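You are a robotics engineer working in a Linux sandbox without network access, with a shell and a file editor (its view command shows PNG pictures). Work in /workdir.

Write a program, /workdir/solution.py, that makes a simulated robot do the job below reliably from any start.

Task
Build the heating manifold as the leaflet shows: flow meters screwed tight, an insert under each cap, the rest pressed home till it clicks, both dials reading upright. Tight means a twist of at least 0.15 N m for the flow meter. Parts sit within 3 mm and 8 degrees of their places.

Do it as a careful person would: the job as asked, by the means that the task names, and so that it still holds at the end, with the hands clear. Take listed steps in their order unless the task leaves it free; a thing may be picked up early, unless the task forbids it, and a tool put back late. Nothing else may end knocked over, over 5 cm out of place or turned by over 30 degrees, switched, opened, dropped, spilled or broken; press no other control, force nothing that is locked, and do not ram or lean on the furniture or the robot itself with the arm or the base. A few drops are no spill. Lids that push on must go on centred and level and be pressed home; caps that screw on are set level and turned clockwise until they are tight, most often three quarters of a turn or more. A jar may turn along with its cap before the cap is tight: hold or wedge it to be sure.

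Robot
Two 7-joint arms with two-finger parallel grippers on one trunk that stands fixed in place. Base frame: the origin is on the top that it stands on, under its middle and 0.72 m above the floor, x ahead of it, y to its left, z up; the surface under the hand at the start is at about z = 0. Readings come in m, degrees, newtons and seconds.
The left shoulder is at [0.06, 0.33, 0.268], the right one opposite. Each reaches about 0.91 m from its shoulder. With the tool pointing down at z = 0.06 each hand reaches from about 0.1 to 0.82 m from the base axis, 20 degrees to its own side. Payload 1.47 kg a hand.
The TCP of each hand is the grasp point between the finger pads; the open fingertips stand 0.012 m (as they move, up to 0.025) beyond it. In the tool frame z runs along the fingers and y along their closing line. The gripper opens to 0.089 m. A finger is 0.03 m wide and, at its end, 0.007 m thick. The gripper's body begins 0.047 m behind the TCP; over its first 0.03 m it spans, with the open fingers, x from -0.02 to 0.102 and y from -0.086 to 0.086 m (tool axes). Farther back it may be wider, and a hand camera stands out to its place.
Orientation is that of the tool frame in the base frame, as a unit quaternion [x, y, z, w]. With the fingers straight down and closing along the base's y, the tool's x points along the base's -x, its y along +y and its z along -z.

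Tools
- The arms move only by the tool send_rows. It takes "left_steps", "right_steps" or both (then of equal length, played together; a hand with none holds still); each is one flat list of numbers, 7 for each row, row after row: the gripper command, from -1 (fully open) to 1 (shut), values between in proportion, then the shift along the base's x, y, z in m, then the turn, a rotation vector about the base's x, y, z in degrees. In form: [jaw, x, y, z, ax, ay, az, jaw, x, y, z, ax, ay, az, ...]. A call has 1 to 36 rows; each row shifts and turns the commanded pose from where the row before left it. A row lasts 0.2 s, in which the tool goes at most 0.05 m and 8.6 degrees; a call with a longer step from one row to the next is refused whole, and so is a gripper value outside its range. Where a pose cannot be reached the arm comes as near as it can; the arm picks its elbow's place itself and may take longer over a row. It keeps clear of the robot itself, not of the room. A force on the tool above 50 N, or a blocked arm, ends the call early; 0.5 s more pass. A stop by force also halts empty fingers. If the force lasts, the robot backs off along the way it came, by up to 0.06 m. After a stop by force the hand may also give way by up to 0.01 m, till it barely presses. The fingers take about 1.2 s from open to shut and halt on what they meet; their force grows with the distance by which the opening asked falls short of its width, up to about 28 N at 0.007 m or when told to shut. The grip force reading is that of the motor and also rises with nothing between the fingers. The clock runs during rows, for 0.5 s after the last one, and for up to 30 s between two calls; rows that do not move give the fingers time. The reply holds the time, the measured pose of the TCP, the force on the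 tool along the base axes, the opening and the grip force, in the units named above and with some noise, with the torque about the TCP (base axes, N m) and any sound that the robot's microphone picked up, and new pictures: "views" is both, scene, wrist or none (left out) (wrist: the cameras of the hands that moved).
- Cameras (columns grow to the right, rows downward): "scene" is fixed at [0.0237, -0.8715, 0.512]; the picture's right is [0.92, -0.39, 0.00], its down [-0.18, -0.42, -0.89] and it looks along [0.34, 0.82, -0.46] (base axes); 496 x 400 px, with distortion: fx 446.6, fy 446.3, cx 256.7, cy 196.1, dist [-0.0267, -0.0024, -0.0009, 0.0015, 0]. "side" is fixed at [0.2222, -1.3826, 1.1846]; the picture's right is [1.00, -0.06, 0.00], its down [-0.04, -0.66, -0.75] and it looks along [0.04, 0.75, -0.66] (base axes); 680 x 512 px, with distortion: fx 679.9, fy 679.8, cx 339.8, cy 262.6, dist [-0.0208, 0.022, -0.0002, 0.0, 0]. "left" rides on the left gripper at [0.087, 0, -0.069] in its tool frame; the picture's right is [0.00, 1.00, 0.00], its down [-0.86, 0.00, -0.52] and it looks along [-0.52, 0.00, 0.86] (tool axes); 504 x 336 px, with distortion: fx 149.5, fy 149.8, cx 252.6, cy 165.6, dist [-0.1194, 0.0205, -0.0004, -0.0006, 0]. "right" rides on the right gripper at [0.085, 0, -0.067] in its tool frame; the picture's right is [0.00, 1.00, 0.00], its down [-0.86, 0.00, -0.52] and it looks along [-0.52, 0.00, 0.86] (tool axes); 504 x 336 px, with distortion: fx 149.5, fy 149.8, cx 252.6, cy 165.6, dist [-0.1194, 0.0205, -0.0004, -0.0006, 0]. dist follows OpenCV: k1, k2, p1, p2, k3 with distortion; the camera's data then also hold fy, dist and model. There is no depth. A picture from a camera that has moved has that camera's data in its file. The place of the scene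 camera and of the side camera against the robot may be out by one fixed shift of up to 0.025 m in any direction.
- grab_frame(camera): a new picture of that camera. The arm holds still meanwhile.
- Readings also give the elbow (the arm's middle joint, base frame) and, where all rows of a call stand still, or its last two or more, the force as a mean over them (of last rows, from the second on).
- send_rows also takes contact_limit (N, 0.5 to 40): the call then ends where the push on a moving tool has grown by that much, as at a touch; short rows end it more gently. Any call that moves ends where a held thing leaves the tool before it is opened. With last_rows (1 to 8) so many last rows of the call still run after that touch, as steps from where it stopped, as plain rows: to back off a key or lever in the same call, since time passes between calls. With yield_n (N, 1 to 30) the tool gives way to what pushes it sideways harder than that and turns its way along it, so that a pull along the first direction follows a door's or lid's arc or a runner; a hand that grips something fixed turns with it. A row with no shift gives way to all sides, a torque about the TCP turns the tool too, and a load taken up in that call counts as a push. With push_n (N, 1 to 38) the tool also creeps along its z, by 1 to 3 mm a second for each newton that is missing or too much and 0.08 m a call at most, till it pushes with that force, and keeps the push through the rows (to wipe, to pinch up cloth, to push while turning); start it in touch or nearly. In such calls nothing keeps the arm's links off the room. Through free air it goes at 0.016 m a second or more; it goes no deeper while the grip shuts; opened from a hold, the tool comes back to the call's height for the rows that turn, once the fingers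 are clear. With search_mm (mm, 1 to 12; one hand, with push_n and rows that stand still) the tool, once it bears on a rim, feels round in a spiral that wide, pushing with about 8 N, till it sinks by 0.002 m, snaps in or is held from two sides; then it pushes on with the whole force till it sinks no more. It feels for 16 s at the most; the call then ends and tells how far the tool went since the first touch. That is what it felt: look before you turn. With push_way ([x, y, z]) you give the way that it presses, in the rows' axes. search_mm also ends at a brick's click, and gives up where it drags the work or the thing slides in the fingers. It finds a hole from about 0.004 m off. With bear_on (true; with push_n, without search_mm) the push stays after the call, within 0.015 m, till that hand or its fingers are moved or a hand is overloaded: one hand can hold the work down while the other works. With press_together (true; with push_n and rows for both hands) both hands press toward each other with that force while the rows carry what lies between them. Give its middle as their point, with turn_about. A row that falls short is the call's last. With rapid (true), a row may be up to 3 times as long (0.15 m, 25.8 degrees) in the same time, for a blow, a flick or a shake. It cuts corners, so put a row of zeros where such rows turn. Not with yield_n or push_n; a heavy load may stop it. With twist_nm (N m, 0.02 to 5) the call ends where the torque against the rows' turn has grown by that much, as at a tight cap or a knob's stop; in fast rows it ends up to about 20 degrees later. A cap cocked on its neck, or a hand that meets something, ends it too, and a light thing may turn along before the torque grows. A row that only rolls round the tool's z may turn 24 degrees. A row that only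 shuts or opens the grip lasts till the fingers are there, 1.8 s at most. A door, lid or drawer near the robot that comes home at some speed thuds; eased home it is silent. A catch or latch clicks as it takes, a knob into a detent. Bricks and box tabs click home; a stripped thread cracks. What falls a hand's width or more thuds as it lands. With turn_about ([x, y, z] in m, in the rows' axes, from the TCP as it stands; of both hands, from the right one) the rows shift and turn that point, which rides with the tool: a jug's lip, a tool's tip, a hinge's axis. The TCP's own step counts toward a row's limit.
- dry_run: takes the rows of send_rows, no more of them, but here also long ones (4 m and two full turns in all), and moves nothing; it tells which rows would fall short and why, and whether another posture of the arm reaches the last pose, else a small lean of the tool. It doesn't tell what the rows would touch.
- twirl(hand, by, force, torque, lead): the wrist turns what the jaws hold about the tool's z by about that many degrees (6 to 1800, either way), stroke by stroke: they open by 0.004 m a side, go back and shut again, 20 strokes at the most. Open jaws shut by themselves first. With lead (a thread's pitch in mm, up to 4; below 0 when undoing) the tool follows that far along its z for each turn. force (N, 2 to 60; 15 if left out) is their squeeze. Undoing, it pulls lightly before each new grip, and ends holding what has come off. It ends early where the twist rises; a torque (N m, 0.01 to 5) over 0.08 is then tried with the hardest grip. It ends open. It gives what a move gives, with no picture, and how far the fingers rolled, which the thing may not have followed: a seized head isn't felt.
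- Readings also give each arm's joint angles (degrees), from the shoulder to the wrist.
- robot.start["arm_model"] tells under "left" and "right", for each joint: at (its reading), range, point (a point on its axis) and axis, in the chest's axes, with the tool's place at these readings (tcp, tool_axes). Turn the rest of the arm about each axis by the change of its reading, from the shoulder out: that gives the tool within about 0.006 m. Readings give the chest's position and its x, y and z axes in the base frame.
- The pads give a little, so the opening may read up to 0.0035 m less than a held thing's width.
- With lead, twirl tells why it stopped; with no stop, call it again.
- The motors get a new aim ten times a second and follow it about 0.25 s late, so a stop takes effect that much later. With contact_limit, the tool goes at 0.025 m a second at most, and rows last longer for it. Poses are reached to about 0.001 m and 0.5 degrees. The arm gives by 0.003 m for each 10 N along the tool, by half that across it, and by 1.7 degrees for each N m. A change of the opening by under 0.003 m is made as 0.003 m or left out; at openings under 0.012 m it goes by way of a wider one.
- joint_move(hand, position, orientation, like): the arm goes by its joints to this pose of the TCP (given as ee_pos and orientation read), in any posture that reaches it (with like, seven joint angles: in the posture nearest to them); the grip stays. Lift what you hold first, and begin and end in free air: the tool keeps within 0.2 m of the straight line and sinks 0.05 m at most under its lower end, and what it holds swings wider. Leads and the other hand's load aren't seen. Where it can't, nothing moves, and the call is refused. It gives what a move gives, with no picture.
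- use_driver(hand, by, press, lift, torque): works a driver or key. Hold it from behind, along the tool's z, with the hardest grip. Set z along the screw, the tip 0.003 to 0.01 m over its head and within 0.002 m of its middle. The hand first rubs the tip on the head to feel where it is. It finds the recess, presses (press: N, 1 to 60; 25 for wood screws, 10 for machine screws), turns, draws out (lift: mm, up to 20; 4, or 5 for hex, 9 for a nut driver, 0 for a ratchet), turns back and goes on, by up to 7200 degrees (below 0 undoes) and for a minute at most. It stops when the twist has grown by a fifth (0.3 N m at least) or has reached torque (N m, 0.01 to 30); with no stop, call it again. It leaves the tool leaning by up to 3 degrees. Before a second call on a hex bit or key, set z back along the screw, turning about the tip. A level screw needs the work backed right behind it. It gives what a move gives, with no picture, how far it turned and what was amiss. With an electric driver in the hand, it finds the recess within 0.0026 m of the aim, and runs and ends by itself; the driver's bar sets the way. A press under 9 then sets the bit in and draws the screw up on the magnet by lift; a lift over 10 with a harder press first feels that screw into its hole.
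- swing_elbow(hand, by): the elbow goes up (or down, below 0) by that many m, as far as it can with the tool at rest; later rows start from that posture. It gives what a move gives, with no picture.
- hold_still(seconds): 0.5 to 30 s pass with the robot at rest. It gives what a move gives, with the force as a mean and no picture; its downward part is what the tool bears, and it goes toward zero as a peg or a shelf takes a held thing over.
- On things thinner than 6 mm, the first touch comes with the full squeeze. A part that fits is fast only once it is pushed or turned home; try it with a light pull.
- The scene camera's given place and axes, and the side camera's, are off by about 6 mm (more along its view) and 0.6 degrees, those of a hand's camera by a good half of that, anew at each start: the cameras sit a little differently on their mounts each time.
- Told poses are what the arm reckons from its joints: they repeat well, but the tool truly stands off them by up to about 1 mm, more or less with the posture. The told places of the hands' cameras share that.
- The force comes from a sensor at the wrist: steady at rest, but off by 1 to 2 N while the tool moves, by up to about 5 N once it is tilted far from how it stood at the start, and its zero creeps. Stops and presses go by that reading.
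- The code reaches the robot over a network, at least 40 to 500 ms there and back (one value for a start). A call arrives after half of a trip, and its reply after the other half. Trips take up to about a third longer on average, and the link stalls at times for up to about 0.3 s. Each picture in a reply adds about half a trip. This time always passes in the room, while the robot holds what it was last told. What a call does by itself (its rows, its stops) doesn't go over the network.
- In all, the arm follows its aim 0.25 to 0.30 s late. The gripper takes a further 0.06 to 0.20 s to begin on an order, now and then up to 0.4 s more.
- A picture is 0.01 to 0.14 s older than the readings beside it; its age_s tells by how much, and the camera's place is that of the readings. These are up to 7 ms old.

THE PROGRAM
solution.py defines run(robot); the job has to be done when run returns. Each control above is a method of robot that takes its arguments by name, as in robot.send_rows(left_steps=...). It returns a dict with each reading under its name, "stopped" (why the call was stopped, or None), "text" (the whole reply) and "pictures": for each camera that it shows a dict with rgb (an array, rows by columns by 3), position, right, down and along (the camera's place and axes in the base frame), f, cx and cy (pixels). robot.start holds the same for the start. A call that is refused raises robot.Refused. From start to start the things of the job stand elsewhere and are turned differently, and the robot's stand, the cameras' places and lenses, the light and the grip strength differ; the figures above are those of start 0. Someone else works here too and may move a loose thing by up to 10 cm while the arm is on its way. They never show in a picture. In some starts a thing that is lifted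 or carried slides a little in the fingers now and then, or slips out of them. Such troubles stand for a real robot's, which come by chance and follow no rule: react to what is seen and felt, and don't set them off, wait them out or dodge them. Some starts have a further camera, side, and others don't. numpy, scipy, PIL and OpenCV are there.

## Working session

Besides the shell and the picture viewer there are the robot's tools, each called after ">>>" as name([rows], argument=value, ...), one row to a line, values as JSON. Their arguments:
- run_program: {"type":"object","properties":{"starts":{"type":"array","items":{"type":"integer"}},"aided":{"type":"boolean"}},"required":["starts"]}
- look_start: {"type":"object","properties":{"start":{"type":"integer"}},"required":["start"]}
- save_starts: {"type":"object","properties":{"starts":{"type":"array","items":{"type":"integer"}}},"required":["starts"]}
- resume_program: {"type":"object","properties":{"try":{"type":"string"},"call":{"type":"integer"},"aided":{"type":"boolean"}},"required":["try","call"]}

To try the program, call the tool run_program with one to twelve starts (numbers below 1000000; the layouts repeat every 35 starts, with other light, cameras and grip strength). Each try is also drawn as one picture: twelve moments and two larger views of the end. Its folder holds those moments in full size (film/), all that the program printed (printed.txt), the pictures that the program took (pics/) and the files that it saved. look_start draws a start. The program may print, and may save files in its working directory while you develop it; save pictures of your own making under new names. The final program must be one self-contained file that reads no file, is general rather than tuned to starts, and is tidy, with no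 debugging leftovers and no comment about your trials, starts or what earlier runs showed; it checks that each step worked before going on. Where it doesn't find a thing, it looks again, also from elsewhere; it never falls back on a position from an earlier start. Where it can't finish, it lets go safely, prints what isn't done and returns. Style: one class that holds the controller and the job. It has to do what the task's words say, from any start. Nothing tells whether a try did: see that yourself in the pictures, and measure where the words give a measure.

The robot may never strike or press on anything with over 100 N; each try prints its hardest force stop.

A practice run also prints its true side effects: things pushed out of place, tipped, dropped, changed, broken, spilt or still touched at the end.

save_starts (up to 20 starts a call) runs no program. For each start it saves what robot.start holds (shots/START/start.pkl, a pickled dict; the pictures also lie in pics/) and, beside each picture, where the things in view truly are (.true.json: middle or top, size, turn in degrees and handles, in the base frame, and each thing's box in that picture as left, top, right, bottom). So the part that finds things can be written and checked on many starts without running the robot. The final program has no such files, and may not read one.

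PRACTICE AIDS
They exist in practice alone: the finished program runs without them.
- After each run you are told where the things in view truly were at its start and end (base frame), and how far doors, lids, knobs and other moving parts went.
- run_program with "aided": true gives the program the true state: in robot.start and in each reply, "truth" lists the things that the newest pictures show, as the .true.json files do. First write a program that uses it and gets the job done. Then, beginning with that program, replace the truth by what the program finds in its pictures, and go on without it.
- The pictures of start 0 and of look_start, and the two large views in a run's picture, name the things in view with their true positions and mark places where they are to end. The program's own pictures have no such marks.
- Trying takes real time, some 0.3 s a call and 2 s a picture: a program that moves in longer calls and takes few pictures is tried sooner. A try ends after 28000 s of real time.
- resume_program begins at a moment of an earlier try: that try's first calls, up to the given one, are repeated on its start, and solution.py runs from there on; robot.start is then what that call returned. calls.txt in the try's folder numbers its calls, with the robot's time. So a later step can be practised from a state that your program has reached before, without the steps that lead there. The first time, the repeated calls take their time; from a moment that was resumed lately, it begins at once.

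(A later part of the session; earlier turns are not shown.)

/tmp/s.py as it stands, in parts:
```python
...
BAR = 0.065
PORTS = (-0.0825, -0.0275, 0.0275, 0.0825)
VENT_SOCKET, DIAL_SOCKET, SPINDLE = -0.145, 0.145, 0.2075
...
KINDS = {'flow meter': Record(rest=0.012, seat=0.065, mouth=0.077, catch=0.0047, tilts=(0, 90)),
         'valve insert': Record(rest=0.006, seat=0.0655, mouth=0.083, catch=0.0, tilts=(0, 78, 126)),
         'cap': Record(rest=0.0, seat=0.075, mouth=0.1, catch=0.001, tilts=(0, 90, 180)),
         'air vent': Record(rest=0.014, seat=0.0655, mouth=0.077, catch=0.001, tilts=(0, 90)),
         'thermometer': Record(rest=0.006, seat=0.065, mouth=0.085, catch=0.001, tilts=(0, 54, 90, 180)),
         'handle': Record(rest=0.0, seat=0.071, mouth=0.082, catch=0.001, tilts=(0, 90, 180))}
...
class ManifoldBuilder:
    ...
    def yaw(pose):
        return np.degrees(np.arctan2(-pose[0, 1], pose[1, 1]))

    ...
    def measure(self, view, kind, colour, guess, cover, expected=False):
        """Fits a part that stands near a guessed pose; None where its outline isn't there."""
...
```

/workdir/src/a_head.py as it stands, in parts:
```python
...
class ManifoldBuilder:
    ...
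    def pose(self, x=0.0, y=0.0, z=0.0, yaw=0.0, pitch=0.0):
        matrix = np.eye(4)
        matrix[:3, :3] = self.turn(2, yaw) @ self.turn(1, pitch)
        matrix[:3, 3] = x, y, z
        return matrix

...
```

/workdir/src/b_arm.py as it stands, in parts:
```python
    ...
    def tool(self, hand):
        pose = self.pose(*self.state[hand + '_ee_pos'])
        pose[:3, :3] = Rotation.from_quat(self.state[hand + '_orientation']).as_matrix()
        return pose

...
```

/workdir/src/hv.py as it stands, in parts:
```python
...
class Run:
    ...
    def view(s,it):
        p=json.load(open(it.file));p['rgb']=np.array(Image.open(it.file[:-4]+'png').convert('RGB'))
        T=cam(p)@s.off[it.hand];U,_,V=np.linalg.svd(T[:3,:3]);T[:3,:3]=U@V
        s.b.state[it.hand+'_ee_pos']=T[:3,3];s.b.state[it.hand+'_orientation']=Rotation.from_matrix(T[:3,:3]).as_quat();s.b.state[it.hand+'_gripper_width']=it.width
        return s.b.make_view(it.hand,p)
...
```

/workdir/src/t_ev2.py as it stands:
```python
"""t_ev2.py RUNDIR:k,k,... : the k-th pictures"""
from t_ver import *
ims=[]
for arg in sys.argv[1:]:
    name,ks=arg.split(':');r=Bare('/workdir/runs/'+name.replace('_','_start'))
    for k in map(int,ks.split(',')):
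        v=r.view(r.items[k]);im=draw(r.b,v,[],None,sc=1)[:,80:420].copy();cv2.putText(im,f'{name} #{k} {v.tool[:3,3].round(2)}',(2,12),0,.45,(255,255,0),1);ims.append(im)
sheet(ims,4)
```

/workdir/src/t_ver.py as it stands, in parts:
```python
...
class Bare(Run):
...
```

```bash
cd /workdir/src; python - <<'E'
from t_ver import *
for name in ('045_start152','045_start156','045_start157','045_start153'):
    r=Bare('/workdir/runs/'+name);b=r.b;print(name,b.manifold[:2,3].round(4),round(b.yaw(b.manifold),2),{h:(m[:3]*1000).round(1) for h,m in b.mount.items()},[it.hand[0] for it in r.items[:8]])
    for it in r.items[-2:]:
        v=r.view(it);out=[]
        for kind,col,x,y in (('thermometer','blue',-BAR,DIAL_SOCKET),('handle','blue',-BAR,SPINDLE),('cap','blue',-BAR,PORTS[3]),('thermometer','red',BAR,DIAL_SOCKET),('handle','red',BAR,SPINDLE)):
            seat=b.manifold@b.pose(x,y,KINDS[kind].seat);m=b.measure(v,kind,col,seat,None,True)
            out.append((col+' '+kind[:5],m and ((m.pose-seat)[:2,3]*1000).round(1).tolist()))
        print('  ',it.hand,v.tool[:3,3].round(3),out)
E
```

```text
045_start152 [0.3231 0.0069] 0.04 {'right': array([ 2.7,  1.5, -3.2]), 'left': array([ 0.1,  0. , -0. ])} ['r', 'r', 'r', 'r', 'l', 'l', 'l', 'l']
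   right [0.258 0.21  0.134] [('blue therm', None), ('blue handl', None), ('blue cap', None), ('red therm', [-0.0, 3.4]), ('red handl', [-0.3, 4.0])]
   right [0.255 0.208 0.149] [('blue therm', [-1.5, 3.3]), ('blue handl', [-1.3, 3.9]), ('blue cap', [-1.7, 3.5]), ('red therm', [0.2, 3.5]), ('red handl', [-0.1, 4.0])]
045_start156 [0.3245 0.3068] 0.28 {'right': array([-2.4, -2.2, -2. ]), 'left': array([ 1.1,  2.7, -0.2])} ['r', 'r', 'r', 'r', 'l', 'l', 'l', 'l']
   left [0.26  0.511 0.131] [('blue therm', [-2.4, 2.2]), ('blue handl', None), ('blue cap', None), ('red therm', [-1.7, 2.6]), ('red handl', [-2.0, 2.9])]
   left [0.255 0.51  0.152] [('blue therm', [-2.2, 2.2]), ('blue handl', [-2.4, 2.7]), ('blue cap', [-2.3, 2.8]), ('red therm', [-1.3, 2.6]), ('red handl', [-1.8, 2.8])]
045_start157 [0.3263 0.1105] -0.07 {'right': array([2.1, 2.7, 1.5]), 'left': array([-1.3, -0.3,  1.6])} ['r', 'r', 'r', 'r', 'l', 'l', 'l', 'l']
   left [0.259 0.301 0.134] [('blue therm', [-1.2, -5.4]), ('blue handl', None), ('blue cap', None), ('red therm', [-1.5, -5.4]), ('red handl', [-1.0, -5.4])]
   left [0.256 0.303 0.155] [('blue therm', [-1.2, -5.5]), ('blue handl', [-0.9, -5.5]), ('blue cap', None), ('red therm', [-1.4, -5.5]), ('red handl', [-0.8, -5.4])]
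045_start153 [0.3236 0.307 ] 0.16 {'right': array([-2. , -0.7, -5. ]), 'left': array([-0.1,  0.1,  0.6])} ['r', 'r', 'r', 'r', 'l', 'l', 'l', 'l']
   left [0.261 0.509 0.131] [('blue therm', [-1.0, 2.6]), ('blue handl', None), ('blue cap', None), ('red therm', [-0.5, 2.6]), ('red handl', [-1.0, 2.7])]
   left [0.257 0.509 0.151] [('blue therm', [-0.9, 2.2]), ('blue handl', [-1.2, 1.8]), ('blue cap', [-1.1, 2.7]), ('red therm', [-0.7, 2.2]), ('red handl', [-1.2, 1.9])]
```

View /workdir/w/e150.png

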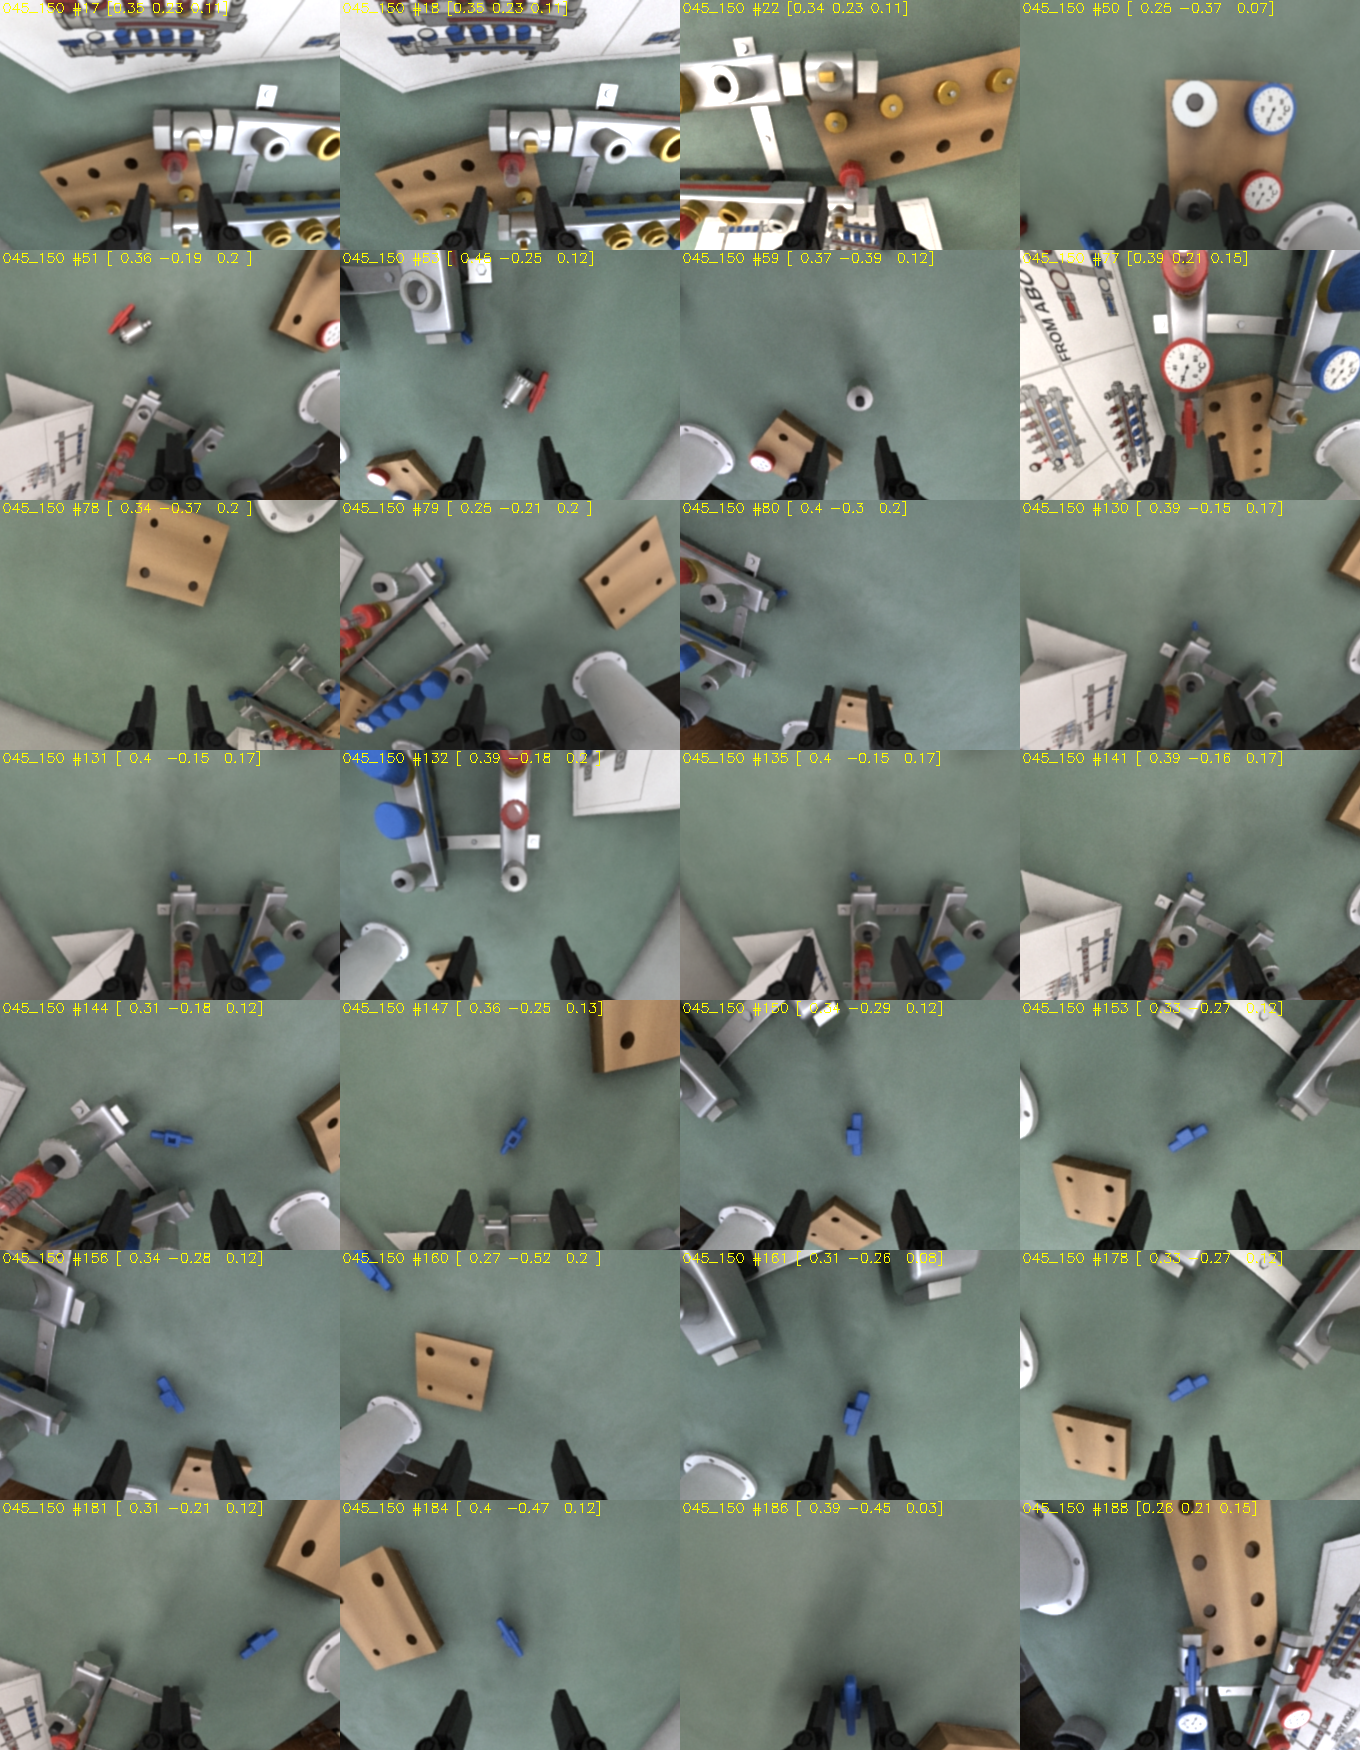

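```bash
cd /workdir; md5sum solution.py; grep -c '#D' solution.py; wc -l solution.py; cd src; python t_ev2.py 045_147:26,27,29,32,35,42,43,45 045_153:29,30,32,38 045_157:24,25,27,33; ls -la /workdir/w/o.png
```

```text
217dd7eda4764d9d3e739f00448b2b5d  solution.py
0
1762 solution.py
-rw-r--r-- 1 agent agent 1793725 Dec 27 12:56 /workdir/w/o.png
```

View /workdir/w/o.png

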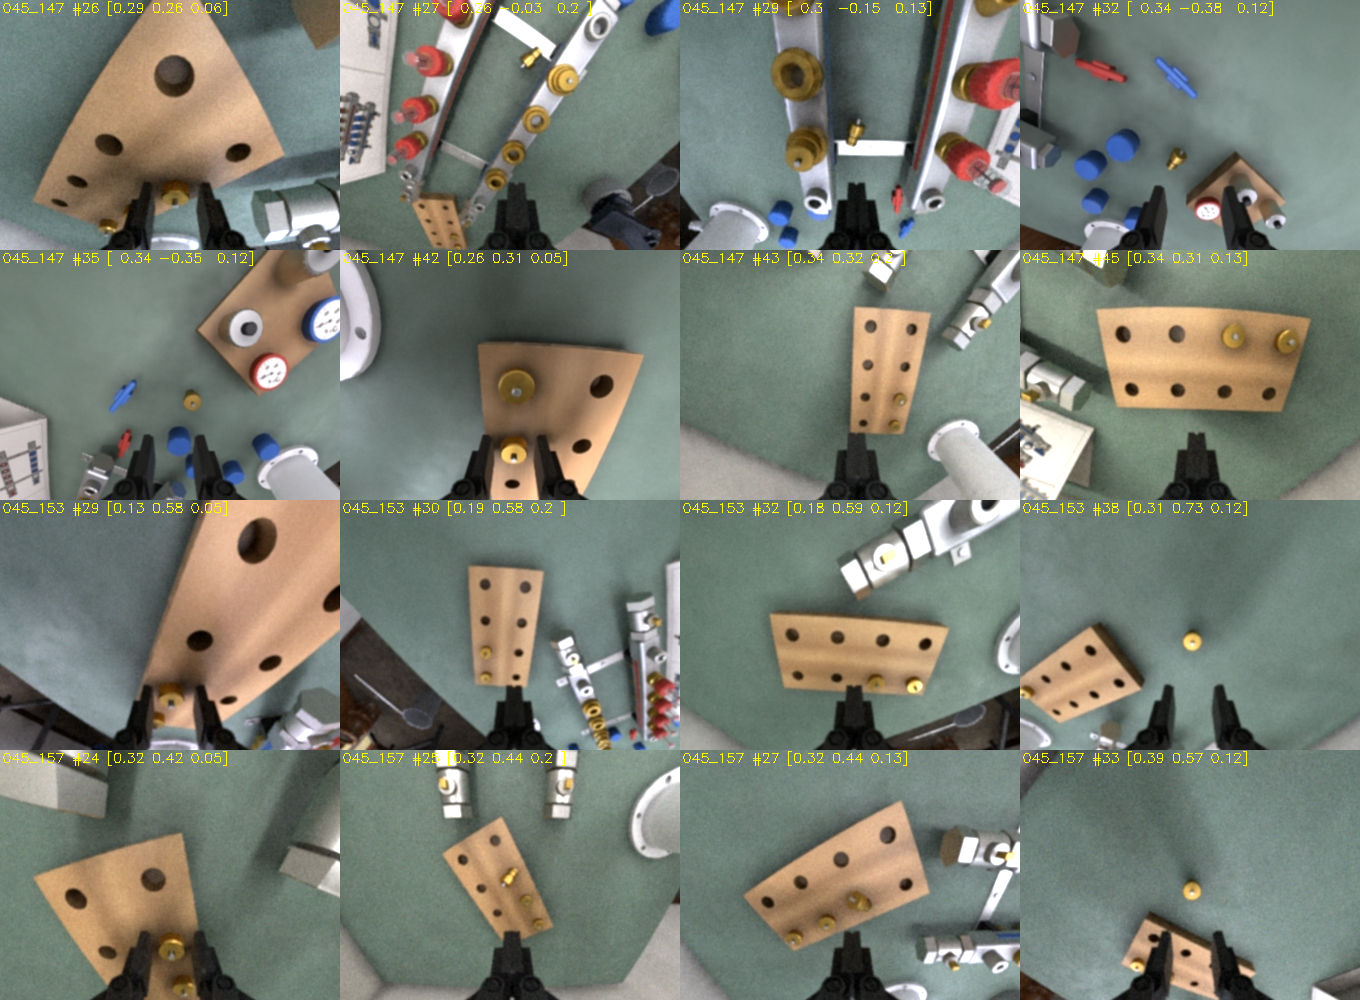

